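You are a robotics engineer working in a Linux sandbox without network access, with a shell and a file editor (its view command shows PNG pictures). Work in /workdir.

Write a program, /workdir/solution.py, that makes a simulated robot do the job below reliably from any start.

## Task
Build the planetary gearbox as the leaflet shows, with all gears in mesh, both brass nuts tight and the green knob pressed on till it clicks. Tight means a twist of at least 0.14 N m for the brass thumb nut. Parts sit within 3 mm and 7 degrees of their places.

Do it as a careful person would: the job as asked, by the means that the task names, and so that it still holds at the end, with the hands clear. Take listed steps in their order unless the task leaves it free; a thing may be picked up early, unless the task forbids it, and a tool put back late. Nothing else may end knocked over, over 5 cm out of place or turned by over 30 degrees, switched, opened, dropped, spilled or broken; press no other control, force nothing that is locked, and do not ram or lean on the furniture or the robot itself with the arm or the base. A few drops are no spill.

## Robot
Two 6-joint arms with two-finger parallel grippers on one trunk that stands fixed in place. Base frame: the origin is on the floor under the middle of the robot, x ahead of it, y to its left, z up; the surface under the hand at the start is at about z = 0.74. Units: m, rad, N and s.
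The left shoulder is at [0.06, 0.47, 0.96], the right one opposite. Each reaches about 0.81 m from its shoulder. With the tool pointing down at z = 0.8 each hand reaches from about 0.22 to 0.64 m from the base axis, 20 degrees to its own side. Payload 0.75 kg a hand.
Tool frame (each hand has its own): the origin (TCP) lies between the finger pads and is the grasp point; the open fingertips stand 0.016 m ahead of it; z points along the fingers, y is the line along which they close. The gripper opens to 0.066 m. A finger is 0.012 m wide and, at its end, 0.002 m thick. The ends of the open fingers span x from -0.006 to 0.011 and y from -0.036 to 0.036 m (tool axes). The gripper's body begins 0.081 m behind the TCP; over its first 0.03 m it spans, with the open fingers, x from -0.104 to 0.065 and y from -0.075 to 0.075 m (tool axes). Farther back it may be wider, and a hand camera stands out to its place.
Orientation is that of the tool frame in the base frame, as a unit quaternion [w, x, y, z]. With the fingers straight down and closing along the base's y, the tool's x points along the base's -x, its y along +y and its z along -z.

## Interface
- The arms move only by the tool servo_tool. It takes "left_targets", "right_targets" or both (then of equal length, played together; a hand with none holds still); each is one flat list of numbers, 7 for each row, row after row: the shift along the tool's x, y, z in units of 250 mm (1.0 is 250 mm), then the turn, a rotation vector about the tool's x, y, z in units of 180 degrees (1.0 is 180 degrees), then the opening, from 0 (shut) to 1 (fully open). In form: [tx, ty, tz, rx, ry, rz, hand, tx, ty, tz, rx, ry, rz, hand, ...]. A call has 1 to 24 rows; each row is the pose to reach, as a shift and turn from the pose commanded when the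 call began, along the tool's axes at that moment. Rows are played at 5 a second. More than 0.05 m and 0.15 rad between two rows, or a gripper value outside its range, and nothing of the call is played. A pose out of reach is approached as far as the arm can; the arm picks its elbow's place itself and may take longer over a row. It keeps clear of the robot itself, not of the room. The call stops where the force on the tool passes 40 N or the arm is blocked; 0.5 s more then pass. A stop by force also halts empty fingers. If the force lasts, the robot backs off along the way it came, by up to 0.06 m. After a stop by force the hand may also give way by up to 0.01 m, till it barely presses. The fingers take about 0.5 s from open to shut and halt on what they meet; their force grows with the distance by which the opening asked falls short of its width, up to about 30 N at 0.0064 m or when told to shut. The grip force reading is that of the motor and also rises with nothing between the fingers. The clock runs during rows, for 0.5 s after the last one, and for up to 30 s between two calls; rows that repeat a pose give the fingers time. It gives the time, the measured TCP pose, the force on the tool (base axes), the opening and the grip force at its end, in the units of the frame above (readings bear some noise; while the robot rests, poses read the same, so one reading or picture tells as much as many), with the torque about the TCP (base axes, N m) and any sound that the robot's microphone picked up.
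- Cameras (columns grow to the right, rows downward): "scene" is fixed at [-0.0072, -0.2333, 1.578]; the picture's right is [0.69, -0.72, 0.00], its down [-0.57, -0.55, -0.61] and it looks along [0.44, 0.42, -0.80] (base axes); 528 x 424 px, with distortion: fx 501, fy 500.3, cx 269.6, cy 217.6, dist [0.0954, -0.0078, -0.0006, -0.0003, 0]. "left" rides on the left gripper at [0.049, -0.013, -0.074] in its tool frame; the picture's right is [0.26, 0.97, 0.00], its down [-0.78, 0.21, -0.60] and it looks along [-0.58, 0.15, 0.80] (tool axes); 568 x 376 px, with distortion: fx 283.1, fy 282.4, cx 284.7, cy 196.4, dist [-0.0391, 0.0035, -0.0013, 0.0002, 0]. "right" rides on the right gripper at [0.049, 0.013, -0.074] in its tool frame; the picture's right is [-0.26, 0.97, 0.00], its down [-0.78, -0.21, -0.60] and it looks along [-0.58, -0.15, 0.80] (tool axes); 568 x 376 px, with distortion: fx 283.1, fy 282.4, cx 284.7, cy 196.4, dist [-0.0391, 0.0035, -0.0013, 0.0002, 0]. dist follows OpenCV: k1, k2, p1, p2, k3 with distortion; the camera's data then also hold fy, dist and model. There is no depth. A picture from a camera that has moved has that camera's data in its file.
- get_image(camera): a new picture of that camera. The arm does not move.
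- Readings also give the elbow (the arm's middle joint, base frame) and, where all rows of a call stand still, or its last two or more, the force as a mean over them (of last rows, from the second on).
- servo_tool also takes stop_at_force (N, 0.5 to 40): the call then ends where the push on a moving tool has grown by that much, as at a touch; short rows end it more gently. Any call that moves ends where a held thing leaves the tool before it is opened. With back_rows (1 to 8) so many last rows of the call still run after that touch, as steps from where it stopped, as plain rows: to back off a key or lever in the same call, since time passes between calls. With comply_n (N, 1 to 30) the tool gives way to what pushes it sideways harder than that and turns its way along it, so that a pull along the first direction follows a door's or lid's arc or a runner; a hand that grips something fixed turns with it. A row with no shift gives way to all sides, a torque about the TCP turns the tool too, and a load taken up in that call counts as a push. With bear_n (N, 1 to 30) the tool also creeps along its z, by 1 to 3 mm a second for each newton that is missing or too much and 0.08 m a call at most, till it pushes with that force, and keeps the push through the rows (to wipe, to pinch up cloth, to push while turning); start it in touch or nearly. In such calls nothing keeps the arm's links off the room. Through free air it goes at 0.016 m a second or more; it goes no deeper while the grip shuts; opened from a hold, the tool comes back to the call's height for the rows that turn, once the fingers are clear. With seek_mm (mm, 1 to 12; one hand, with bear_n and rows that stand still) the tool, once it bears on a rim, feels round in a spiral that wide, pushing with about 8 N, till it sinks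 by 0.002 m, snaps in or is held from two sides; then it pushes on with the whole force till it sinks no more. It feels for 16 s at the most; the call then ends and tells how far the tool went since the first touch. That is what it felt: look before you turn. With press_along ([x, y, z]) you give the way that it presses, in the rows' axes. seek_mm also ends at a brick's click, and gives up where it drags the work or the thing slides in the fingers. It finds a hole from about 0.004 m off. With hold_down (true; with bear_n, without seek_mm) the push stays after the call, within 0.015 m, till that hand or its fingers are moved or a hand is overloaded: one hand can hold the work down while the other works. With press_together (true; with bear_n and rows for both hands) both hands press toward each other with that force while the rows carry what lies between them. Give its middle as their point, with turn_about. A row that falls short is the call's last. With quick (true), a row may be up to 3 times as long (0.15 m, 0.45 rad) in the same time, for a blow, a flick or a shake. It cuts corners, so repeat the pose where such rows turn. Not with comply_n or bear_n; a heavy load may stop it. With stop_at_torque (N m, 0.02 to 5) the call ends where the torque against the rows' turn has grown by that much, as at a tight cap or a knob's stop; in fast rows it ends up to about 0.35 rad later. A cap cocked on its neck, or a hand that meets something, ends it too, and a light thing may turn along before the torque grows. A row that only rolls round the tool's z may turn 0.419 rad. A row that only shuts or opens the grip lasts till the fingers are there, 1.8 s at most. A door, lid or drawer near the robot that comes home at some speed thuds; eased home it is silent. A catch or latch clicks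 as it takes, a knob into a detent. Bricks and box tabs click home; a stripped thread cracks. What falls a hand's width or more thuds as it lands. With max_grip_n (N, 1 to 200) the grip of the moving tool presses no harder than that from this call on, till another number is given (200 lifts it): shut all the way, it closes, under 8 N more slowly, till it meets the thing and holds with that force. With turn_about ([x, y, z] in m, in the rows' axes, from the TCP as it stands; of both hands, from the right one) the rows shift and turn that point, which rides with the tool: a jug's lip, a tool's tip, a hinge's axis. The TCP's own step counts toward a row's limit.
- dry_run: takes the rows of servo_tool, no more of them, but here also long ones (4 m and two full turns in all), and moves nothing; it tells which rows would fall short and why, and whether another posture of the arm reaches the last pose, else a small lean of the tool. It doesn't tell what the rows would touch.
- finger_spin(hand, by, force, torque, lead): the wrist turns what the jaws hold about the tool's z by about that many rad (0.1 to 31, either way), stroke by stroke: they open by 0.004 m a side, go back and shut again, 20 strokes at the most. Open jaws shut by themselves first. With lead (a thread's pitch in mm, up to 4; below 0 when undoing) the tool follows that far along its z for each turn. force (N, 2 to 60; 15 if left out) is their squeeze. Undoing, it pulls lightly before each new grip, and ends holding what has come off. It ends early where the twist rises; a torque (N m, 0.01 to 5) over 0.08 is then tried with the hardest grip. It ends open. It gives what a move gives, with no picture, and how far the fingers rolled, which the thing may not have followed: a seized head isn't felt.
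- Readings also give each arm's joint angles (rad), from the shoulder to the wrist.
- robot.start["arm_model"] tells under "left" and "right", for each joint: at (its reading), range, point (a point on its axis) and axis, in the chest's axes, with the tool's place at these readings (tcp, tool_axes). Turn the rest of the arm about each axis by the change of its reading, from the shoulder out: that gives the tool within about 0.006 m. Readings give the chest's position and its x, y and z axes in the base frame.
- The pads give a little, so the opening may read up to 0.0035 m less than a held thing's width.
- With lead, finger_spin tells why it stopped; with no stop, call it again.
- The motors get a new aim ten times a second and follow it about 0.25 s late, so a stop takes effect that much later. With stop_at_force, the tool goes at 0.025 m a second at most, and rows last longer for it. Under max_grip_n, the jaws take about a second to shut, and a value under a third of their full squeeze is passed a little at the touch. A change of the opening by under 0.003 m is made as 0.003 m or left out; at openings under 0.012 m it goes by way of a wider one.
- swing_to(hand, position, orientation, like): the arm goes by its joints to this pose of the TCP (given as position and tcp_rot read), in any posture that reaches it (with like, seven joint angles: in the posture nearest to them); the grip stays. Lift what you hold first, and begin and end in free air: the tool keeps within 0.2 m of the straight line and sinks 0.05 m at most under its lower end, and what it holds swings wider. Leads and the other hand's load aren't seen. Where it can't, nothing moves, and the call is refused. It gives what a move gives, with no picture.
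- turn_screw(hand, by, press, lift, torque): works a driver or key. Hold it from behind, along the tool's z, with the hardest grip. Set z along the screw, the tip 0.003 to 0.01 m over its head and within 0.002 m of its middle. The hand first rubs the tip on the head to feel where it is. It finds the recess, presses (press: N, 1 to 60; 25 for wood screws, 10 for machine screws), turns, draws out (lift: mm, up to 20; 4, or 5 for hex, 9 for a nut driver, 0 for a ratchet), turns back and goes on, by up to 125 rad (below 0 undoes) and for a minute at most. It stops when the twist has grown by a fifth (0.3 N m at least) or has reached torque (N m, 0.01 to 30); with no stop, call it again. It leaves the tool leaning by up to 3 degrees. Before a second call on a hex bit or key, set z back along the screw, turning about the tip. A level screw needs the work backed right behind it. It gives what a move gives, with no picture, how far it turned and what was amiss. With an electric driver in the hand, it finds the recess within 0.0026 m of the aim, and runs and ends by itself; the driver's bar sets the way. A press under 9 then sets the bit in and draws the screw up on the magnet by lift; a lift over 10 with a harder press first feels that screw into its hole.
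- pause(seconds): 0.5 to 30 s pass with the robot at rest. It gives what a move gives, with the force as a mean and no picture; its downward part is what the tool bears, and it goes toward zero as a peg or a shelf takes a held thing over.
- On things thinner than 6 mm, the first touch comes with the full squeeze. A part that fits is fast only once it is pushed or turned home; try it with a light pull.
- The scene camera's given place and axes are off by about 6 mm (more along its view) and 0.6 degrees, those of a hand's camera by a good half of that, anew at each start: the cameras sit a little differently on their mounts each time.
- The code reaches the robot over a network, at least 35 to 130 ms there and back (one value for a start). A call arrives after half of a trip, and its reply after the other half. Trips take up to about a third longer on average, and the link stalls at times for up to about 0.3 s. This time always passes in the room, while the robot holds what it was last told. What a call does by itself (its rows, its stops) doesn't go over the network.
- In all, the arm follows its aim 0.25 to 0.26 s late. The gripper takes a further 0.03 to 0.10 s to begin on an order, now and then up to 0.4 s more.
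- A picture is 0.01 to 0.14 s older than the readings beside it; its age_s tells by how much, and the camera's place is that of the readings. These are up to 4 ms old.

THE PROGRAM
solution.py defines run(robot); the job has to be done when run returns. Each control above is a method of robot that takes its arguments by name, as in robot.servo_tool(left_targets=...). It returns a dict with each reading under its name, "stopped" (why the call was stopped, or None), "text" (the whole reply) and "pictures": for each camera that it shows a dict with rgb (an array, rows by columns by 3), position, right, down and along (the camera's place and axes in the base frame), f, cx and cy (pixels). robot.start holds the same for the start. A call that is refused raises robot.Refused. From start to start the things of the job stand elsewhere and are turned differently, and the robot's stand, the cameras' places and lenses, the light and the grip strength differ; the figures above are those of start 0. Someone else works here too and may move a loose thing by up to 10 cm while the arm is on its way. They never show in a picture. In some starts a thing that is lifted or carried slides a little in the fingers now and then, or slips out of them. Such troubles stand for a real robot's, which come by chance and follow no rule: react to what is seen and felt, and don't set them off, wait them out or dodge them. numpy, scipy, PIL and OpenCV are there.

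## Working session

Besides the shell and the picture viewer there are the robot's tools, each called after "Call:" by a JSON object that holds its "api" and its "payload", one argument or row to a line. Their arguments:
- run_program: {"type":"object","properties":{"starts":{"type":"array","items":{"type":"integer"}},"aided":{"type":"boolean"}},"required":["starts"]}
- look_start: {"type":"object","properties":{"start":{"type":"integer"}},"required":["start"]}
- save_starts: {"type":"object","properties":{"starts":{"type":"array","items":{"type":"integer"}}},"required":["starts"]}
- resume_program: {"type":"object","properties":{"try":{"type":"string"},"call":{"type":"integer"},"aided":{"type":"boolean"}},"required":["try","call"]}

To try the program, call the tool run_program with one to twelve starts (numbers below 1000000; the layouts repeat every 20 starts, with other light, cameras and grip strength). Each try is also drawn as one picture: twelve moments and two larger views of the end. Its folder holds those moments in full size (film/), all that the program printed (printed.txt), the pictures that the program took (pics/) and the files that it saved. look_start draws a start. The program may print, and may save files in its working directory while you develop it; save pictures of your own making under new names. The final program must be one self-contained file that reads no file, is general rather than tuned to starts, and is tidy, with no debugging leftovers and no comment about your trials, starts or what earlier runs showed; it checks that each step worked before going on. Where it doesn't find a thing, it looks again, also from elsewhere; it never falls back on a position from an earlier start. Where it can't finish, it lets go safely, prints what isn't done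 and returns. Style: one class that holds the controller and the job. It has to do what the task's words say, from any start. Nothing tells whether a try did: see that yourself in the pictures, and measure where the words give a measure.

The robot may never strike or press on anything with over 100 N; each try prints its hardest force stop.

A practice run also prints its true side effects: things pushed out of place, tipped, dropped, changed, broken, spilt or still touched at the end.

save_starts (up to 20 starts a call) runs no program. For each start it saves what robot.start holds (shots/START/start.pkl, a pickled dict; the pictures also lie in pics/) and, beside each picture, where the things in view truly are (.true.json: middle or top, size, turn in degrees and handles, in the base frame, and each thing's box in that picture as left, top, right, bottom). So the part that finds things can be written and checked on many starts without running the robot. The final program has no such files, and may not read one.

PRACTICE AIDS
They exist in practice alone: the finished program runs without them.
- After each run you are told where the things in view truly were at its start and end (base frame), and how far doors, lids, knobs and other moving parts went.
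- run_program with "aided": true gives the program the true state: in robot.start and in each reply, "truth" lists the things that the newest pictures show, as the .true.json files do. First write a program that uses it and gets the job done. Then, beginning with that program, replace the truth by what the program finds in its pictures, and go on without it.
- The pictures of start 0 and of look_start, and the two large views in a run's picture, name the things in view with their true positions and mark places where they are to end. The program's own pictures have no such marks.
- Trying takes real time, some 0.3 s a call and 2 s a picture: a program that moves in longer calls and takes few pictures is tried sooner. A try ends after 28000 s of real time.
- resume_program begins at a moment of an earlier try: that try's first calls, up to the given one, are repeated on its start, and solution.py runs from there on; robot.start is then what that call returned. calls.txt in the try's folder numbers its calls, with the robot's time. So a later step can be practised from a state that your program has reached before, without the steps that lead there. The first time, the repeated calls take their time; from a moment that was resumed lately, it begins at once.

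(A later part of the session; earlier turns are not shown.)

Call:
{"api": "run_program", "payload": {
  "starts": [127,162,163,164,151,152,169,154],
  "aided": true
}}

```text
start 127: the program ran to its end; ended at 2835 s after 1522 calls; force stops 0; side effects: none; picture: runs/042_start127/film.png
truly, at the start (base frame, m): black ball bearing middle [0.535, 0.215, 0.756], turned -90.0 degrees; teal planet carrier middle [0.468, 0.399, 0.752], turned -138.0 degrees; steel planet axle middle [0.434, 0.071, 0.745], turned 142.0 degrees; orange planet gear middle [0.545, -0.05, 0.759], turned -90.0 degrees; steel planet axle middle [0.461, 0.279, 0.764], turned -37.0 degrees; orange planet gear middle [0.55, -0.161, 0.759], turned 156.0 degrees; steel planet axle middle [0.534, 0.173, 0.764], turned -5.0 degrees; orange planet gear middle [0.49, -0.114, 0.759], turned 42.0 degrees; grey ring gear middle [0.649, 0.236, 0.759], turned 11.0 degrees; yellow sun gear middle [0.598, -0.29, 0.763], turned 154.0 degrees; white gearbox cover middle [0.669, -0.147, 0.758], turned -58.0 degrees; brass thumb nut middle [0.459, -0.038, 0.758], turned -10.0 degrees; brass thumb nut middle [0.441, -0.076, 0.749], turned 91.0 degrees; green drive knob middle [0.473, -0.188, 0.759], turned -2.0 degrees; black gearbox housing middle [0.58, 0.07, 0.779], turned -90.0 degrees; gearbox kit board middle [0.58, 0.07, 0.75], turned -90.0 degrees
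truly, at the end (base frame, m): teal planet carrier middle [0.573, 0.071, 0.767], turned 70.0 degrees; orange planet gear middle [0.603, 0.088, 0.783], turned -125.0 degrees; steel planet axle middle [0.603, 0.088, 0.78], turned 48.0 degrees; orange planet gear middle [0.552, 0.079, 0.783], turned 143.0 degrees; steel planet axle middle [0.552, 0.079, 0.78], turned 72.0 degrees; orange planet gear middle [0.586, 0.04, 0.783], turned 114.0 degrees; grey ring gear middle [0.58, 0.07, 0.783], turned 90.0 degrees; yellow sun gear middle [0.58, 0.069, 0.792], turned -169.0 degrees; white gearbox cover middle [0.58, 0.069, 0.796], turned -90.0 degrees; brass thumb nut middle [0.58, 0.131, 0.805], turned 39.0 degrees; brass thumb nut middle [0.58, 0.007, 0.805], turned -42.0 degrees; green drive knob middle [0.58, 0.069, 0.812], turned -137.0 degrees
The gearbox is built.
calls 1522 cpu 193 MB 531

start 162: the program ran to its end; ended at 2214 s after 1234 calls; force stops 0; side effects: none; picture: runs/042_start162/film.png
truly, at the start (base frame, m): black ball bearing middle [0.39, 0.182, 0.756], turned 21.0 degrees; teal planet carrier middle [0.286, 0.288, 0.75], turned 98.0 degrees; steel planet axle middle [0.278, 0.216, 0.745], turned -79.0 degrees; orange planet gear middle [0.294, 0.056, 0.756], turned 142.0 degrees; steel planet axle middle [0.395, 0.217, 0.764], turned 73.0 degrees; orange planet gear middle [0.395, -0.105, 0.759], turned -90.0 degrees; steel planet axle middle [0.441, 0.218, 0.764], turned -116.0 degrees; orange planet gear middle [0.395, -0.16, 0.759], turned -90.0 degrees; grey ring gear middle [0.484, 0.319, 0.759], turned -25.0 degrees; yellow sun gear middle [0.382, -0.32, 0.753], turned 171.0 degrees; white gearbox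 cover middle [0.513, -0.151, 0.758], turned -16.0 degrees; brass thumb nut middle [0.461, -0.043, 0.758], turned -172.0 degrees; brass thumb nut middle [0.281, -0.153, 0.746], turned -102.0 degrees; green drive knob middle [0.348, -0.211, 0.759], turned 179.0 degrees; black gearbox housing middle [0.43, 0.07, 0.779], turned -90.0 degrees; gearbox kit board middle [0.43, 0.07, 0.75], turned -90.0 degrees
truly, at the end (base frame, m): teal planet carrier middle [0.433, 0.063, 0.767], turned -160.0 degrees; steel planet axle middle [0.45, 0.093, 0.78], turned -114.0 degrees; orange planet gear middle [0.45, 0.093, 0.783], turned -55.0 degrees; orange planet gear middle [0.401, 0.075, 0.783], turned -25.0 degrees; steel planet axle middle [0.401, 0.075, 0.78], turned -10.0 degrees; orange planet gear middle [0.44, 0.042, 0.783], turned -145.0 degrees; grey ring gear middle [0.43, 0.07, 0.783], turned 90.0 degrees; yellow sun gear middle [0.431, 0.07, 0.792], turned 18.0 degrees; white gearbox cover middle [0.431, 0.07, 0.796], turned 90.0 degrees; brass thumb nut middle [0.431, 0.132, 0.805], turned 137.0 degrees; brass thumb nut middle [0.43, 0.008, 0.805], turned 141.0 degrees; green drive knob middle [0.431, 0.07, 0.812], turned -69.0 degrees; blue cloth middle [0.614, 0.515, 0.763], its own corners [[0.537, 0.538, 0.741], [0.544, 0.426, 0.747], [0.691, 0.549, 0.741], [0.598, 0.576, 0.758]], 21% lying open
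The gearbox is built.
calls 1234 cpu 169 MB 525

start 163: the program ran to its end; ended at 2326 s after 1288 calls; force stops 0; side effects: none; picture: runs/042_start163/film.png
truly, at the start (base frame, m): black ball bearing middle [0.295, 0.188, 0.752], turned -175.0 degrees; teal planet carrier middle [0.341, 0.35, 0.76], turned 6.0 degrees; steel planet axle middle [0.369, 0.176, 0.764], turned 114.0 degrees; orange planet gear middle [0.285, 0.026, 0.753], turned -158.0 degrees; steel planet axle middle [0.387, 0.248, 0.764], turned 117.0 degrees; orange planet gear middle [0.395, -0.105, 0.759], turned -90.0 degrees; steel planet axle middle [0.374, 0.408, 0.752], turned -31.0 degrees; orange planet gear middle [0.28, -0.123, 0.747], turned -152.0 degrees; grey ring gear middle [0.511, 0.342, 0.759], turned 85.0 degrees; yellow sun gear middle [0.373, -0.276, 0.763], turned -112.0 degrees; white gearbox cover middle [0.492, -0.125, 0.758], turned -90.0 degrees; brass thumb nut middle [0.374, -0.042, 0.758], turned 99.0 degrees; brass thumb nut middle [0.342, -0.149, 0.758], turned -13.0 degrees; green drive knob middle [0.282, -0.203, 0.747], turned 146.0 degrees; black gearbox housing middle [0.43, 0.07, 0.779], turned -90.0 degrees; gearbox kit board middle [0.43, 0.07, 0.75], turned -90.0 degrees
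truly, at the end (base frame, m): teal planet carrier middle [0.424, 0.075, 0.767], turned 53.0 degrees; orange planet gear middle [0.458, 0.082, 0.783], turned 58.0 degrees; orange planet gear middle [0.406, 0.089, 0.783], turned 60.0 degrees; grey ring gear middle [0.43, 0.071, 0.783], turned -90.0 degrees; yellow sun gear middle [0.43, 0.071, 0.792], turned -28.0 degrees; white gearbox cover middle [0.43, 0.071, 0.796], turned -90.0 degrees; brass thumb nut middle [0.43, 0.133, 0.805], turned 111.0 degrees; brass thumb nut middle [0.43, 0.009, 0.805], turned -72.0 degrees; green drive knob middle [0.43, 0.071, 0.812], turned 9.0 degrees; blue cloth middle [0.614, 0.515, 0.763], its own corners [[0.537, 0.539, 0.741], [0.544, 0.426, 0.747], [0.691, 0.549, 0.741], [0.598, 0.577, 0.758]], 21% lying open
Trying again: the ring slipped out of the fingers.
Trying again: the ring slipped out of the fingers.
The gearbox is built.
calls 1288 cpu 198 MB 433

start 164: the program ran to its end; ended at 2135 s after 1154 calls; force stops 0; side effects: none; picture: runs/042_start164/film.png
truly, at the start (base frame, m): black ball bearing middle [0.465, 0.132, 0.756], turned 76.0 degrees; teal planet carrier middle [0.387, 0.128, 0.749], turned 167.0 degrees; steel planet axle middle [0.518, 0.296, 0.752], turned -96.0 degrees; orange planet gear middle [0.495, -0.15, 0.759], turned -90.0 degrees; steel planet axle middle [0.39, 0.014, 0.752], turned 32.0 degrees; orange planet gear middle [0.44, -0.297, 0.759], turned -68.0 degrees; steel planet axle middle [0.555, 0.075, 0.764], turned 145.0 degrees; orange planet gear middle [0.495, -0.26, 0.759], turned -90.0 degrees; grey ring gear middle [0.618, 0.174, 0.759], turned 155.0 degrees; yellow sun gear middle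 [0.515, -0.4, 0.763], turned 159.0 degrees; white gearbox cover middle [0.592, -0.225, 0.758], turned -90.0 degrees; brass thumb nut middle [0.435, -0.131, 0.758], turned 47.0 degrees; brass thumb nut middle [0.386, -0.269, 0.746], turned -178.0 degrees; green drive knob middle [0.394, -0.209, 0.756], turned -2.0 degrees; black gearbox housing middle [0.53, -0.03, 0.779], turned -90.0 degrees; gearbox kit board middle [0.53, -0.03, 0.75], turned -90.0 degrees
truly, at the end (base frame, m): teal planet carrier middle [0.537, -0.025, 0.767], turned -52.0 degrees; steel planet axle middle [0.555, -0.011, 0.78], turned -40.0 degrees; orange planet gear middle [0.534, -0.059, 0.783], turned -120.0 degrees; orange planet gear middle [0.555, -0.011, 0.783], turned 91.0 degrees; steel planet axle middle [0.503, -0.018, 0.78], turned 151.0 degrees; orange planet gear middle [0.503, -0.018, 0.783], turned 153.0 degrees; grey ring gear middle [0.53, -0.03, 0.783], turned 90.0 degrees; yellow sun gear middle [0.531, -0.029, 0.792], turned 57.0 degrees; white gearbox cover middle [0.53, -0.029, 0.796], turned -90.0 degrees; brass thumb nut middle [0.53, 0.033, 0.805], turned -98.0 degrees; brass thumb nut middle [0.53, -0.091, 0.805], turned 53.0 degrees; green drive knob middle [0.531, -0.029, 0.812], turned -89.0 degrees
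The gearbox is built.
calls 1154 cpu 150 MB 380

start 151: the program ran to its end; ended at 2365 s after 1311 calls; force stops 0; side effects: none; picture: runs/042_start151/film.png
truly, at the start (base frame, m): black ball bearing middle [0.505, 0.312, 0.756], turned 172.0 degrees; teal planet carrier middle [0.425, 0.447, 0.753], turned -145.0 degrees; steel planet axle middle [0.458, 0.251, 0.764], turned 121.0 degrees; orange planet gear middle [0.386, 0.091, 0.753], turned 2.0 degrees; steel planet axle middle [0.495, 0.447, 0.752], turned -67.0 degrees; orange planet gear middle [0.495, -0.055, 0.759], turned -90.0 degrees; steel planet axle middle [0.47, 0.219, 0.764], turned -138.0 degrees; orange planet gear middle [0.501, -0.132, 0.759], turned 120.0 degrees; grey ring gear middle [0.592, 0.315, 0.759], turned -90.0 degrees; yellow sun gear middle [0.487, -0.243, 0.763], turned -56.0 degrees; white gearbox cover middle [0.613, -0.043, 0.758], turned 92.0 degrees; brass thumb nut middle [0.5, 0.004, 0.758], turned 45.0 degrees; brass thumb nut middle [0.383, -0.135, 0.746], turned -2.0 degrees; green drive knob middle [0.43, -0.074, 0.759], turned 18.0 degrees; black gearbox housing middle [0.53, 0.12, 0.779], turned -90.0 degrees; gearbox kit board middle [0.53, 0.12, 0.75], turned -90.0 degrees
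truly, at the end (base frame, m): teal planet carrier middle [0.523, 0.119, 0.767], turned 100.0 degrees; steel planet axle middle [0.501, 0.115, 0.78], turned 91.0 degrees; orange planet gear middle [0.549, 0.097, 0.783], turned 87.0 degrees; steel planet axle middle [0.549, 0.097, 0.78], turned -167.0 degrees; orange planet gear middle [0.541, 0.148, 0.783], turned -124.0 degrees; steel planet axle middle [0.541, 0.148, 0.78], turned -154.0 degrees; orange planet gear middle [0.501, 0.115, 0.783], turned -125.0 degrees; grey ring gear middle [0.53, 0.12, 0.783], turned 90.0 degrees; yellow sun gear middle [0.531, 0.12, 0.792], turned -52.0 degrees; white gearbox cover middle [0.53, 0.12, 0.796], turned 90.0 degrees; brass thumb nut middle [0.53, 0.182, 0.805], turned -74.0 degrees; brass thumb nut middle [0.53, 0.058, 0.805], turned 19.0 degrees; green drive knob middle [0.531, 0.12, 0.812], turned -13.0 degrees
Trying again: the nut is not where it was.
The gearbox is built.
calls 1311 cpu 184 MB 420

start 152: the program ran to its end; ended at 2251 s after 1267 calls; force stops 0; side effects: none; picture: runs/042_start152/film.png
truly, at the start (base frame, m): black ball bearing middle [0.391, 0.187, 0.756], turned 44.0 degrees; teal planet carrier middle [0.43, 0.276, 0.76], turned -96.0 degrees; steel planet axle middle [0.34, 0.017, 0.752], turned 73.0 degrees; orange planet gear middle [0.334, -0.136, 0.753], turned -135.0 degrees; steel planet axle middle [0.424, 0.148, 0.764], turned 148.0 degrees; orange planet gear middle [0.426, -0.207, 0.759], turned 119.0 degrees; steel planet axle middle [0.436, 0.187, 0.764], turned 176.0 degrees; orange planet gear middle [0.445, -0.26, 0.759], turned -90.0 degrees; grey ring gear middle [0.538, 0.195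, 0.759], turned -86.0 degrees; yellow sun gear middle [0.478, -0.393, 0.763], turned -94.0 degrees; white gearbox cover middle [0.576, -0.27, 0.758], turned -105.0 degrees; brass thumb nut middle [0.336, -0.021, 0.746], turned -145.0 degrees; brass thumb nut middle [0.356, -0.209, 0.758], turned -157.0 degrees; green drive knob middle [0.357, -0.271, 0.759], turned -145.0 degrees; black gearbox housing middle [0.48, -0.03, 0.779], turned -90.0 degrees; gearbox kit board middle [0.48, -0.03, 0.75], turned -90.0 degrees
truly, at the end (base frame, m): teal planet carrier middle [0.478, -0.023, 0.767], turned 18.0 degrees; orange planet gear middle [0.51, -0.036, 0.783], turned 38.0 degrees; steel planet axle middle [0.471, -0.001, 0.78], turned -111.0 degrees; orange planet gear middle [0.471, -0.001, 0.783], turned 70.0 degrees; orange planet gear middle [0.461, -0.052, 0.783], turned 159.0 degrees; grey ring gear middle [0.481, -0.03, 0.783], turned -90.0 degrees; yellow sun gear middle [0.481, -0.03, 0.792], turned 162.0 degrees; white gearbox cover middle [0.481, -0.03, 0.796], turned -90.0 degrees; brass thumb nut middle [0.481, 0.032, 0.805], turned 83.0 degrees; brass thumb nut middle [0.481, -0.092, 0.805], turned 58.0 degrees; green drive knob middle [0.481, -0.03, 0.812], turned 15.0 degrees
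Trying again: the bearing does not go in.
The gearbox is built.
calls 1267 cpu 140 MB 377

start 169: the program ran to its end; ended at 1937 s after 1090 calls; force stops 0; side effects: none; picture: runs/042_start169/film.png
truly, at the start (base frame, m): black ball bearing middle [0.366, 0.331, 0.756], turned 91.0 degrees; teal planet carrier middle [0.375, 0.258, 0.762], turned -33.0 degrees; steel planet axle middle [0.451, 0.309, 0.764], turned -76.0 degrees; orange planet gear middle [0.395, -0.1, 0.759], turned -90.0 degrees; steel planet axle middle [0.277, 0.212, 0.745], turned -111.0 degrees; orange planet gear middle [0.375, -0.203, 0.759], turned -45.0 degrees; steel planet axle middle [0.29, 0.321, 0.752], turned -127.0 degrees; orange planet gear middle [0.276, -0.134, 0.747], turned -105.0 degrees; grey ring gear middle [0.492, 0.215, 0.759], turned -90.0 degrees; yellow sun gear middle [0.323, -0.358, 0.757], turned 2.0 degrees; white gearbox cover middle [0.52, -0.224, 0.758], turned 63.0 degrees; brass thumb nut middle [0.308, -0.089, 0.758], turned -176.0 degrees; brass thumb nut middle [0.288, -0.241, 0.746], turned 116.0 degrees; green drive knob middle [0.321, -0.196, 0.759], turned 85.0 degrees; black gearbox housing middle [0.43, 0.02, 0.779], turned -90.0 degrees; gearbox kit board middle [0.43, 0.02, 0.75], turned -90.0 degrees
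truly, at the end (base frame, m): teal planet carrier middle [0.422, 0.019, 0.767], turned 96.0 degrees; steel planet axle middle [0.442, 0.047, 0.78], turned 69.0 degrees; orange planet gear middle [0.448, -0.004, 0.783], turned 2.0 degrees; orange planet gear middle [0.4, 0.017, 0.783], turned 1.0 degrees; orange planet gear middle [0.442, 0.047, 0.783], turned 122.0 degrees; grey ring gear middle [0.43, 0.02, 0.783], turned 90.0 degrees; yellow sun gear middle [0.43, 0.02, 0.792], turned 115.0 degrees; white gearbox cover middle [0.43, 0.02, 0.796], turned 90.0 degrees; brass thumb nut middle [0.43, 0.082, 0.805], turned -44.0 degrees; brass thumb nut middle [0.43, -0.042, 0.805], turned 17.0 degrees; green drive knob middle [0.43, 0.02, 0.812], turned -14.0 degrees; blue cloth middle [0.614, 0.465, 0.763], its own corners [[0.537, 0.489, 0.741], [0.544, 0.376, 0.747], [0.691, 0.499, 0.741], [0.598, 0.527, 0.758]], 21% lying open
The gearbox is built.
calls 1090 cpu 136 MB 517

start 154: the program ran to its end; ended at 2098 s after 1144 calls; force stops 0; side effects: none; picture: runs/042_start154/film.png
truly, at the start (base frame, m): black ball bearing middle [0.45, 0.293, 0.756], turned 52.0 degrees; teal planet carrier middle [0.397, 0.2, 0.753], turned -137.0 degrees; steel planet axle middle [0.386, 0.478, 0.752], turned -83.0 degrees; orange planet gear middle [0.495, 0.05, 0.759], turned -90.0 degrees; steel planet axle middle [0.411, 0.503, 0.752], turned 151.0 degrees; orange planet gear middle [0.495, -0.005, 0.759], turned -90.0 degrees; steel planet axle middle [0.523, 0.477, 0.764], turned -107.0 degrees; orange planet gear middle [0.495, -0.06, 0.759], turned -90.0 degrees; grey ring gear middle [0.592, 0.365, 0.759], turned -90.0 degrees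; yellow sun gear middle [0.436, -0.204, 0.753], turned 119.0 degrees; white gearbox cover middle [0.621, -0.108, 0.758], turned 71.0 degrees; brass thumb nut middle [0.417, 0.034, 0.758], turned -145.0 degrees; brass thumb nut middle [0.447, -0.063, 0.758], turned -80.0 degrees; green drive knob middle [0.392, -0.08, 0.755], turned 61.0 degrees; black gearbox housing middle [0.53, 0.17, 0.779], turned -90.0 degrees; gearbox kit board middle [0.53, 0.17, 0.75], turned -90.0 degrees
truly, at the end (base frame, m): black ball bearing middle [0.529, 0.17, 0.762], turned -94.0 degrees; teal planet carrier middle [0.537, 0.173, 0.767], turned -74.0 degrees; orange planet gear middle [0.522, 0.142, 0.783], turned 162.0 degrees; steel planet axle middle [0.508, 0.191, 0.78], turned 118.0 degrees; orange planet gear middle [0.507, 0.191, 0.783], turned 42.0 degrees; steel planet axle middle [0.558, 0.179, 0.78], turned -99.0 degrees; orange planet gear middle [0.558, 0.179, 0.783], turned -107.0 degrees; grey ring gear middle [0.529, 0.171, 0.783], turned -90.0 degrees; yellow sun gear middle [0.529, 0.17, 0.792], turned -145.0 degrees; white gearbox cover middle [0.529, 0.17, 0.796], turned 90.0 degrees; brass thumb nut middle [0.529, 0.108, 0.805], turned -115.0 degrees; brass thumb nut middle [0.53, 0.232, 0.805], turned -168.0 degrees; green drive knob middle [0.529, 0.17, 0.812], turned -131.0 degrees
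The gearbox is built.
calls 1144 cpu 155 MB 427
```

```bash
cd /workdir; grep -H "TROUBLE\|MISSED\|STOP" runs/042*/said.txt | grep -v torque | cut -c1-190; awk '/== ring/{f=1} f{print; n++} /SNAP held ring/{m++} n>110{exit}' runs/042_start163/said.txt | cut -c1-170
```

```text
runs/042_start127/said.txt:[238] STOP left out of reach [-1.02  1.22  0.59  0.49  1.66  1.2 ] ['rm can: row 4 (row 4: joint 2 at its end (1 is at the shoulder); short by 0.003 m and 0.07 rad
runs/042_start127/said.txt:[241] STOP left out of reach [-1.02  1.22  0.57  0.49  1.68  1.21] ['rm can: row 2 (row 2: joint 2 at its end (1 is at the shoulder); short by 0.002 m and 0.052 ra
runs/042_start151/said.txt:[759] TROUBLE the nut is not where it was 
runs/042_start152/said.txt:[126] TROUBLE the bearing does not go in 
runs/042_start163/said.txt:[477] STOP left stopped in row 4 (left hand): the held thing left the tool; the commanded pose is now the  [-0.43  0.58  1.63  0.19  1.11  0.98] []
runs/042_start163/said.txt:[477] TROUBLE the ring slipped out of the fingers 
runs/042_start163/said.txt:[511] STOP left stopped in row 12 (left hand): the held thing left the tool; the commanded pose is now the [-0.83  0.58  1.43 -0.15  1.01 -2.64] []
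runs/042_start163/said.txt:[511] TROUBLE the ring slipped out of the fingers 
[464] == ring left 15.00 0.26 True [48.57  3.6   4.59]
[466]   sees ring 0.60 362 err [ 0.7 -0.1  0. ] true [ 81. 272.   7.] tilt 0/0
[468]   sees ring 0.56 276 err [ 0.8 -0.   0. ] true [ 81. 272.   7.] tilt 0/0
[469]    reach [-1.12  0.09] 8.72 0.60
[470]    reach [-0.14 -0.22] 6.60 -0.26
[471]    reach [0.8  0.05] 2.17 -0.27
[472]    reach [0.65 0.36] -0.63 0.89
[473]   sees ring 0.53 276 err [ 0.9 -0.   0. ] true [ 81. 272.   7.] tilt 0/0
[473]   at [-0.35 -0.13  0.25  0.1   0.06 -0.08]
[474]   shut 9.90 10.80 [-0.4  -0.09  0.41  0.11  0.07 -0.07]
[476]   sees ring 0.31 232 err [1.1 0.1 0.2] true [ 79. 269.  33.] tilt 0/0
[476]   regain 0.31 0.35 0.54 0.52 [ 0.31  0.17  0.51  0.34  0.34 -0.06]
[476]   grip 9.90 [-0.26  0.01  0.99  1.12  0.13 -2.45]
[476]   place 0.16 True [ 0.36 -0.29 25.94] 15.16
[476] SNAP held ring
[477] STOP left stopped in row 4 (left hand): the held thing left the tool; the commanded pose is now the  [-0.43  0.58  1.63  0.19  1.11  0.98] []
[477] TROUBLE the ring slipped out of the fingers 
[477] SNAP trouble
[487]   teeth [-0.94 -0.11 -1.13]
[499]   inspect ring [0.52 0.54] err [ 1.  -0.2  0.1] true [ 71. 274.   7.] tilt 0/0
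[499] == ring left 10.00 0.28 True [46.93 13.02  4.54]
[501]   sees ring 0.48 301 err [ 1.  -0.3  0. ] true [ 71. 274.   7.] tilt 0/0
[503]   sees ring 0.44 254 err [ 1.1 -0.2  0. ] true [ 71. 274.   7.] tilt 0/0
[504]    reach [-0.25 -0.54] 7.77 0.61
[505]    reach [-0.84 -0.25] 4.27 0.28
[506]    reach [-0.67 -0.32] 0.26 -0.45
[507]   sees ring 0.48 234 err [ 1.1 -0.2  0. ] true [ 71. 274.   7.] tilt 0/0
[507]   at [ 0.11 -1.05 -0.54 -0.36  0.32  0.02]
[508]   shut 9.90 10.80 [ 0.11 -0.97 -0.15 -0.39  0.33  0.19]
[510]   sees ring 0.69 158 err [0.1 0.3 0.8] true [ 74. 273.  33.] tilt 1/0
[510]   grip 9.90 [-0.14 -0.5   0.17 -0.42 -0.67  0.66]
[510]   place 0.17 True [ 0.59 -0.51 25.94] 9.32
[510] SNAP held ring
[511] STOP left stopped in row 12 (left hand): the held thing left the tool; the commanded pose is now the [-0.83  0.58  1.43 -0.15  1.01 -2.64] []
[511] TROUBLE the ring slipped out of the fingers 
[511] SNAP trouble
[521]   teeth [-0.52 -0.91  0.03]
[534]   inspect ring [0.57 0.59 0.11] err [-0.3  0.3 -0.2] true [22. 78. 29.] tilt 18/18
[534] == ring left 15.80 0.46 True [-39.89 -27.93   4.5 ]
[537]   sees ring 0.66 424 err [-0.1  0.2 -0.2] true [22. 78. 29.] tilt 18/18
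[539]   sees ring 0.64 317 err [-0.2  0.3 -0.1] true [22. 78. 29.] tilt 18/18
[540]    reach [-0.04  1.05] 7.96 0.23
[541]    reach [ 0.79 -0.31] 3.23 -1.08
[542]    reach [0.81 1.37] 0.77 -1.23
[543]    reach [-1.43  0.43] 0.25 -1.48
[544]    reach [ 0.5  -0.88] -2.08 -0.97
[545]    reach [0.25 0.68] 5.98 -0.10
[546]    reach [-0.03 -0.71] 2.66 -1.09
[547]    reach [-1.86  0.37] 2.44 -0.49
[548]    reach [-1.89  0.46] -0.04 0.04
[549]    reach [ 1.31 -0.05] -1.12 -1.46
[550]    reach [-0.45  0.88] -1.35 -1.52
[551]    reach [-0.58 -0.07] 5.74 -0.49
[552]    reach [-0.97 -0.26] 3.62 0.06
[553]    reach [-1.71  0.98] 1.46 -0.39
[554]    reach [-0.52  0.06] -0.68 -1.23
[555]   sees ring 0.59 286 err [-0.2  0.3 -0. ] true [22. 78. 29.] tilt 18/18
[555]   at [ 0.52 -0.55  0.06  0.1  -0.07 -0.29]
[556]   shut 9.90 10.80 [ 0.38  0.61  0.52 -0.15  0.07  0.09]
[558]   sees ring 0.57 264 err [ 0.6 -0.1  0.5] true [22. 81. 52.] tilt 18/18
[558]   grip 9.90 [0.55 0.08 0.24 0.03 0.03 0.02]
[558]   place 0.25 True [ 0.69 -0.49 25.95] 0.01
[558] SNAP held ring
[561]   sees ring 0.55 271 err [ 0.3 -0.5  0.9] true [ 2.  3. 75.] tilt 1/1
[563]   sees ring 0.54 272 err [-0.1 -0.5  0.1] true [ 2. -1. 71.] tilt 1/0
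[563]    in [-1.25  1.03] 40.20 -0.26 tilt 0.50 F 0.09 0
[565]   sees ring 0.55 268 err [ 0.  -0.4 -0. ] true [ 2. -1. 68.] tilt 0/0
[565]    in [-1.39  0.96] 37.03 -0.26 tilt 0.36 F -4.69 0
[567]   sees ring 0.58 268 err [-0.2  0.   0.6] true [ 2. -1. 66.] tilt 0/0
[567]    in [-1.14  0.53] 35.65 0.02 tilt 0.07 F -1.56 0
[569]   sees ring 0.58 267 err [-0.1  0.   0.3] true [ 1. -1. 63.] tilt 0/0
[569]    in [-0.17  0.5 ] 32.31 -0.03 tilt 0.41 F -3.47 0
[571]   sees ring 0.57 267 err [0.4 0.2 0.7] true [ 1. -2. 60.] tilt 0/1
[571]    in [-0.62  1.48] 29.72 -0.08 tilt 0.55 F -3.30 0
[573]   sees ring 0.57 265 err [-0.1 -0.1  0.4] true [ 1. -1. 59.] tilt 0/0
[573]    in [-0.1   0.64] 28.47 -0.11 tilt 0.30 F -0.39 0
[575]   sees ring 0.56 267 err [-0.3  0.1  0.1] true [ 1.  0. 56.] tilt 0/0
[575]    in [ 0.17 -0.61] 25.20 -0.07 tilt 0.22 F -2.54 0
[577]   sees ring 0.55 264 err [0.5 0.  0.4] true [ 0.  0. 54.] tilt 0/0
[577]    in [ 0.32 -0.53] 23.42 -0.08 tilt 0.08 F -0.88 0
[579]   sees ring 0.55 266 err [0.4 0.2 0.2] true [ 0.  0. 52.] tilt 0/0
[579]    in [ 0.46 -0.79] 21.24 0.24 tilt 0.16 F -1.91 0
[581]   sees ring 0.56 268 err [-0.   0.5  0.5] true [ 1. -1. 49.] tilt 0/0
[581]    in [-0.06  0.05] 18.52 0.06 tilt 0.14 F -0.73 0
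[583]   sees ring 0.54 271 err [0.  0.6 1. ] true [ 1. -1. 47.] tilt 0/0
[583]    in [-0.1  0. ] 17.02 0.06 tilt 0.11 F 0.26 0
[585]   sees ring 0.52 270 err [0.3 0.2 0.7] true [ 0.  0. 43.] tilt 0/0
[585]    in [ 0.4  -0.55] 12.77 -0.07 tilt 0.16 F -0.96 0
[587]   sees ring 0.53 252 err [-0.6  0.4  0.2] true [ 1.  0. 40.] tilt 0/0
[587]    in [ 0.37 -0.69] 9.29 0.01 tilt 0.45 F -2.54 0
[589]   sees ring 0.52 250 err [-0.4  0.2  0.9] true [ 1.  0. 39.] tilt 0/0
[589]    in [ 0.21 -0.4 ] 8.91 -0.03 tilt 0.46 F -1.04 0
[591]   sees ring 0.52 245 err [0.3 0.2 0.6] true [ 0.  0. 34.] tilt 1/1
[591]    in [ 0.52 -0.57] 3.62 0.06 tilt 0.65 F -3.17 0
[593]   sees ring 0.53 240 err [-0.5 -0.1  0.4] true [ 1.  0. 33.] tilt 0/0
[593]    in [ 0.21 -0.28] 2.45 -0.22 tilt 0.44 F -1.83 0
[595]   sees ring 0.53 238 err [-0.5  0.7  0.9] true [ 1. -1. 31.] tilt 0/0
[595]    in [ 0.21 -0.12] 0.92 -0.16 tilt 0.33 F -0.61 0
[597]   sees ring 0.52 235 err [-0.5  0.6  0.5] true [ 1. -1. 31.] tilt 0/0
[597]    in [ 0.05 -0.03] 0.55 -0.11 tilt 0.21 F 0.14 0
[597] SNAP in ring
[601]   sees ring 0.60 371 err [-0.1  0.5  0. ] true [ 1. -1. 31.] tilt 0/0
[601]   left 0.26 0.09 0.19 err [-0.1  0.5  0. ] true [ 1. -1. 31.] tilt 0/0
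[601] SNAP ring
[606]   inspect sun [0. 0.] err [-65.4  14.1 -10.3] true [   6. -357.   10.] tilt 99/29
[619]   inspect sun [0.49 0.52] err [-0.8 -0.4  1.4] true [  12. -358.   10.] tilt 27/29
[619] == sun right 2.84 0.40 True [ 1.17 -0.43 27.83]
[622]   sees sun 0.45 201 err [-0.6  0.   1.1] true [  14. -359.   10.] tilt 26/29
[624]   sees sun 0.45 206 err [-0.4 -0.1  1.3] true [  14. -359.   10.] tilt 26/29
[625]    reach [1.86 0.58] 5.16 -0.18
[626]    reach [-0.3 -0.3] 3.17 0.72
```

```bash
cd /workdir; awk '/== bearing/{f=1} f{print; n++} /SNAP bearing/{exit}' runs/042_start152/said.txt | cut -c1-150 | head -120; echo; grep -A12 "== sun" runs/042_start162/said.txt | cut -c1-150 | head -60;  grep -A12 "== sun" runs/042_start154/said.txt | cut -c1-150 | head -30
```

```text
[57] == bearing left 20.00 0.60 True [-0.48 -0.18  5.09]
[61]   sees bearing 0.63 282 err [-0. -0.  0.] true [-89. 217.   4.] tilt 0/0
[63]   sees bearing 0.60 315 err [-0.1  0.   0. ] true [-89. 217.   4.] tilt 0/0
[64]    reach [0.53 0.19] 6.90 0.58
[65]    reach [ 0.11 -0.21] 4.71 0.14
[66]    reach [0.28 0.09] 1.64 -0.35
[67]    reach [ 0.01 -0.01] -1.29 -0.66
[68]    reach [-0.39 -0.47] 6.13 -0.33
[69]    reach [-0.36  0.34] 3.47 0.33
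[70]    reach [-1.61  0.72] 2.06 -0.96
[71]    reach [-0.1 -0. ] -0.22 -0.63
[72]   sees bearing 0.62 354 err [-0.1  0.1  0. ] true [-89. 217.   4.] tilt 0/0
[72]   at [-0.28  0.09 -0.05  0.01  0.38 -0.39]
[73]   shut 24.60 26 [-0.17  0.14  0.08 -0.    0.51 -0.41]
[75]   sees bearing 0.62 312 err [-0.3  0.   0.1] true [-88. 217.  29.] tilt 1/0
[75]   grip 24.60 [-0.31  0.04  0.05 -0.33 -0.58 -1.2 ]
[75]   place 0.73 True [ 0.02 -0.17  9.02] 19.41
[75] SNAP held bearing
[78]   sees bearing 0.73 288 err [ 0.4 -0.1  0.6] true [ 0. -1. 31.] tilt 1/1
[80]   sees bearing 0.75 292 err [-0.1 -0.1 -0.1] true [ 0.  0. 21.] tilt 1/1
[80]    in [ 0.17 -0.06] 10.84 0.00 tilt 0.53 F -0.19 0
[82]   sees bearing 0.73 303 err [-0.1 -0.3 -0.1] true [ 0.  0. 19.] tilt 1/1
[82]    in [0.09 0.14] 8.85 -0.00 tilt 0.92 F -1.46 0
[84]   sees bearing 0.75 306 err [0.5 0.1 0.6] true [-1.  0. 16.] tilt 1/1
[84]    in [ 0.44 -0.14] 6.57 -0.00 tilt 1.22 F -0.54 0
[86]   sees bearing 0.74 306 err [ 0.6 -0.1  0.3] true [-1.  0. 15.] tilt 1/1
[86]    in [0.34 0.07] 5.26 -0.00 tilt 1.48 F 0.02 0
[88]   sees bearing 0.73 304 err [-0.1  0.5  0.5] true [ 0. -1. 14.] tilt 2/1
[88]    in [-0.01  0.57] 4.53 -0.00 tilt 1.69 F 0.08 0
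[90]   sees bearing 0.72 301 err [0.2 0.4 0.8] true [ 0. -1. 13.] tilt 2/1
[90]    in [-0.2   0.55] 3.84 -0.00 tilt 1.98 F 4.47 1
[92]   sees bearing 0.72 301 err [ 0.7 -0.   0.3] true [ 0. -1. 14.] tilt 2/1
[92]    in [-0.78  0.88] 4.33 -0.00 tilt 2.45 F 4.38 2
[94]   sees bearing 0.68 302 err [-0.1  0.5  0.6] true [ 1. -1. 13.] tilt 4/5
[94]    in [-1.01  0.45] 3.56 -0.00 tilt 3.84 F 2.48 3
[96]   sees bearing 0.68 311 err [-0.2  0.7  0.3] true [ 1. -1. 13.] tilt 5/5
[96]    in [-1.03  0.31] 3.33 -0.00 tilt 5.01 F 2.30 4
[98]   sees bearing 0.71 319 err [ 0.7 -0.2  0.5] true [ 0.  0. 12.] tilt 8/9
[98]    in [-0.98  0.19] 2.57 -0.00 tilt 7.58 F 5.25 5
[100]   sees bearing 0.68 322 err [ 0.3 -0.3  0.5] true [ 0.  0. 12.] tilt 10/9
[100]    in [-0.76  0.3 ] 2.54 -0.01 tilt 9.80 F 5.78 6
[102]   sees bearing 0.69 319 err [ 0.2 -0.4  0.7] true [ 0.  0. 12.] tilt 11/9
[102]    in [-0.84  0.34] 2.72 -0.01 tilt 11.00 F 1.76 0
[104]   sees bearing 0.70 321 err [ 0.4 -0.5  0.9] true [ 0.  0. 12.] tilt 12/9
[104]    in [-1.03  0.44] 2.94 -0.01 tilt 11.60 F 4.98 1
[106]   sees bearing 0.68 323 err [ 0.5 -0.5  1.1] true [ 0.  0. 12.] tilt 12/9
[106]    in [-1.06  0.43] 3.22 -0.01 tilt 12.22 F 4.44 2
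[108]   sees bearing 0.67 322 err [ 0.4 -0.4  1.1] true [ 0.  0. 12.] tilt 12/8
[108]    in [-0.98  0.25] 3.22 -0.01 tilt 12.39 F 2.92 3
[110]   sees bearing 0.68 322 err [ 0.4 -0.4  1.3] true [ 0.  0. 12.] tilt 13/9
[110]    in [-1.03  0.29] 3.35 -0.01 tilt 12.94 F 4.91 4
[112]   sees bearing 0.69 326 err [ 0.2 -0.2  1.4] true [ 0.  0. 12.] tilt 13/8
[112]    in [-1.01  0.2 ] 3.45 -0.01 tilt 12.91 F 3.31 5
[114]   sees bearing 0.67 327 err [ 0.2 -0.2  1.3] true [ 0.  0. 12.] tilt 13/9
[114]    in [-1.05  0.24] 3.35 -0.01 tilt 12.96 F 5.39 6
[116]   sees bearing 0.68 331 err [ 0.2 -0.2  1.5] true [ 0.  0. 12.] tilt 13/9
[116]    in [-1.05  0.23] 3.58 -0.01 tilt 12.92 F 3.39 7
[118]   sees bearing 0.69 324 err [ 1.1 -0.1  1.5] true [-1.  0. 12.] tilt 12/9
[118]    in [-0.94  0.1 ] 3.55 -0.01 tilt 12.20 F 2.84 8
[120]   sees bearing 0.67 322 err [0.5 0.2 1.5] true [-1.  0. 12.] tilt 12/8
[120]    in [-0.84  0.08] 3.59 -0.01 tilt 11.82 F 3.99 9
[122]   sees bearing 0.69 323 err [0.6 0.3 1.5] true [-1.  0. 12.] tilt 12/9
[122]    in [-0.88  0.1 ] 3.53 -0.01 tilt 11.56 F 5.18 10
[124]   sees bearing 0.69 320 err [0.6 0.5 1.6] true [-1.  0. 12.] tilt 11/9
[124]    in [-0.81  0.05] 3.62 -0.01 tilt 11.21 F 4.81 11
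[126]   sees bearing 0.69 320 err [0.6 0.5 1.5] true [-1.  0. 12.] tilt 11/9
[126]    in [-0.79  0.08] 3.61 -0.01 tilt 11.21 F 4.80 12
[126] TROUBLE the bearing does not go in 
[126] SNAP trouble
[128]   sees bearing 0.69 312 err [0.3 0.4 2.2] true [ 0. -1. 43.] tilt 9/9
[130]   sees bearing 0.57 344 err [ 0.5 -0.1  1. ] true [-111.   31.   23.] tilt 0/1
[131]    reach [-1.39 -1.47] 6.62 -0.17
[132]    reach [ 0.82 -1.06] 1.80 -0.42
[133]    reach [ 0.77 -1.26] 0.71 0.58
[134]    reach [-0.5   0.75] 0.80 0.01
[135]    reach [-0.47  0.75] 0.71 1.08
[147]   inspect bearing [0.58 0.61 0.14] err [0.3 0.2 0.1] true [-108.   29.    4.] tilt 1/0
[147] == bearing right 10.00 0.29 True [0.26 0.04 5.02]
[152]   sees bearing 0.61 301 err [0.1 0.2 0. ] true [-108.   29.    4.] tilt 0/0
[154]   sees bearing 0.58 333 err [0.2 0.4 0. ] true [-108.   29.    4.] tilt 0/0
[155]    reach [0.75 2.12] 4.88 -0.16
[156]    reach [0.57 0.98] -0.02 -0.65
[157]   sees bearing 0.54 365 err [0.3 0.4 0. ] true [-108.   29.    4.] tilt 0/0
[157]   at [-0.59  0.96 -0.29 -0.05 -0.29 -0.  ]
[158]   shut 24.60 26 [-0.64  0.78 -0.19 -0.06 -0.16  0.  ]
[160]   sees bearing 0.58 334 err [-0.3  0.8 -0.5] true [-107.   29.   32.] tilt 0/0
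[160]   grip 24.60 [-0.43  0.63 -0.89 -0.15 -0.39 -1.56]
[160]   place 0.16 True [-0.56 -0.05  9.01] 9.55
[160] SNAP held bearing
[165]   sees bearing 0.64 313 err [-0.1 -0.  -0.7] true [ 1.  1. 30.] tilt 1/1
[167]   sees bearing 0.66 317 err [ 0.2  0.4 -1.2] true [ 0.  1. 24.] tilt 0/0
[167]    in [-0.87 -1.29] 12.84 -0.00 tilt 0.21 F -0.13 0
[169]   sees bearing 0.66 319 err [-0.6  0.2 -0.7] true [ 1.  1. 23.] tilt 0/1
[169]    in [-1.05 -1.07] 12.30 -0.00 tilt 0.35 F -0.36 0
[171]   sees bearing 0.65 318 err [-0.4 -0.1 -1.2] true [-1.  1. 20.] tilt 0/0
[171]    in [ 0.73 -0.79] 8.74 -0.00 tilt 0.28 F -0.54 0
[173]   sees bearing 0.67 318 err [ 0.1 -0.2 -0.5] true [-1.  1. 19.] tilt 0/0
[173]    in [ 0.19 -0.67] 8.52 -0.00 tilt 0.44 F 0.48 0
[175]   sees bearing 0.61 317 err [-0.3 -0.2 -1. ] true [-1.  0. 16.] tilt 0/0
[175]    in [0.56 0.38] 4.94 -0.00 tilt 0.14 F 0.33 0
[177]   sees bearing 0.57 316 err [ 0.1 -0.2 -1.2] true [-1.  0. 14.] tilt 0/0
[177]    in [0.07 0.46] 2.83 -0.00 tilt 0.35 F 0.79 0
[179]   sees bearing 0.56 318 err [-0.6  0.1 -0.5] true [ 0.  0. 12.] tilt 3/4
[179]    in [-0.23 -0.04] 1.45 -0.00 tilt 2.87 F 3.58 1
[181]   sees bearing 0.59 317 err [-0.4  0.2 -0.7] true [ 0.  0. 11.] tilt 4/4
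[181]    in [-0.4  -0.19] 0.25 -0.00 tilt 3.91 F 5.23 2
[181] SNAP in bearing
[185]   sees bearing 0.75 309 err [-0.2  0.3  0.6] true [ 0.  0. 10.] tilt 4/0
[185]   left 0.46 0.58 3.78 err [-0.2  0.3  0.6] true [ 0.  0. 10.] tilt 4/0
[185] SNAP bearing

[562] == sun right -41.40 6.75 False [-0.   -1.93 14.48]
[564]   sees sun 0.41 266 err [0.5 0.2 0.7] true [ -48. -390.    1.] tilt 118/117
[566]   sees sun 0.37 342 err [0.4 0.1 0.9] true [ -48. -390.    1.] tilt 118/117
[567]    reach [-1.55  1.12] 7.15 0.00
[568]    reach [-1.49  0.42] 5.44 -0.16
[569]    reach [-0.59  0.48] 2.61 1.15
[570]    reach [-0.05 -0.54] 0.10 0.94
[571]   sees sun 0.33 382 err [0.4 0.2 0.7] true [ -48. -390.    1.] tilt 118/117
[571]   at [-0.49 -0.4  -0.17 -0.64 -0.66  0.35]
[572]   shut 33.80 34.40 [-0.27 -0.41  0.08 -0.66 -0.65  0.35]
[574]   sees sun 0.39 347 err [-0.2 -0.5  0. ] true [ -40. -389.   27.] tilt 117/117
[574]   regain 0.39 0.18 0.34 0.33 [ 0.72 -0.15 -0.15  0.01 -1.22  0.93]
[574]   grip 33.80 [-0.27  0.    0.14 -1.57 -1.56  1.38]
--
[587] == sun right -2.67 0.40 True [ 1.04 -0.18 27.73]
[589]   sees sun 0.47 181 err [ 0.1 -1.   1. ] true [ -55. -115.   22.] tilt 26/29
[591]   sees sun 0.49 179 err [ 0.2 -1.2  1.4] true [ -55. -115.   22.] tilt 26/29
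[592]    reach [-1.67 -0.46] 10.25 0.13
[593]    reach [-0.76 -1.47] 7.26 -1.37
[594]    reach [-0.28 -0.77] 4.07 -2.55
[595]    reach [-0.27 -0.17] 1.98 -0.42
[596]    reach [0.38 0.02] -0.77 -1.43
[597]   sees sun 0.45 162 err [ 0.2 -1.2  1. ] true [ -55. -115.   22.] tilt 26/29
[597]   at [ 0.39  0.24  0.54 -0.19 -0.41  0.34]
[598]   shut 10.50 12.00 [ 0.54  0.2   0.74 -0.28 -0.29  0.34]
[600]   sees sun 0.53 149 err [ 0.  -0.4  0.4] true [ -55. -114.   48.] tilt 28/29
[600]   grip 10.50 [ 0.35  0.48 -0.15  0.3   1.89  1.23]
[472] == sun right -41.34 6.85 False [-0.   -1.93 14.48]
[474]   sees sun 0.38 258 err [-0.4 -0.2  0.9] true [ -94. -374.    1.] tilt 118/117
[476]   sees sun 0.37 347 err [-0.4 -0.1  0.8] true [ -94. -374.    1.] tilt 118/117
[477]    reach [0.29 0.46] 5.56 0.18
[478]    reach [-0.86 -0.41] 3.49 0.91
[479]    reach [0.2 0.3] 0.81 0.95
[480]    reach [-1.07 -0.43] 0.19 0.93
[481]   sees sun 0.35 351 err [-0.3  0.   0.7] true [ -94. -374.    1.] tilt 118/117
[481]   at [-0.67 -0.84 -0.51 -0.15 -0.25 -0.39]
[482]   shut 33.60 34.40 [-0.23 -0.53 -0.35 -0.21 -0.09 -0.09]
[484]   sees sun 0.37 337 err [-0.3 -0.4  0.1] true [ -87. -374.   26.] tilt 117/116
[484]   regain 0.37 0.22 0.31 0.30 [ 0.92 -1.02 -0.6  -0.6  -1.5   1.27]
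[484]   grip 33.60 [-0.49 -0.25 -0.03 -0.79 -1.49  1.07]
--
[498] == sun left 34.28 0.49 True [ 0.04 -0.21 27.51]
[502]   sees sun 0.55 224 err [-0.2  0.1  0.3] true [ -94. -269.   22.] tilt 29/30
[504]   sees sun 0.57 239 err [-0.2  0.2  0.3] true [ -94. -269.   22.] tilt 29/30
[505]    reach [-0.09  1.73] 8.73 0.57
[506]    reach [ 0.98 -1.13] 3.24 -0.47
[507]    reach [-0.81  0.8 ] 4.25 0.16
[508]    reach [ 0.59 -0.3 ] -0.02 1.21
[509]   sees sun 0.56 252 err [-0.2  0.1  0.2] true [ -94. -269.   22.] tilt 29/30
[509]   at [-0.41  0.34 -0.11  0.08 -0.26 -0.12]
[510]   shut 10.40 12.00 [-0.45  0.49  0.21  0.03 -0.36 -0.13]
[512]   sees sun 0.62 230 err [ 0.2 -0.4 -0.1] true [ -97. -268.   45.] tilt 29/30
[512]   grip 10.40 [-0.54 -0.    0.1   0.07 -0.5  -1.1 ]
[512]   place 0.20 True [ 0.27 -0.29 18.03] 4.57
```

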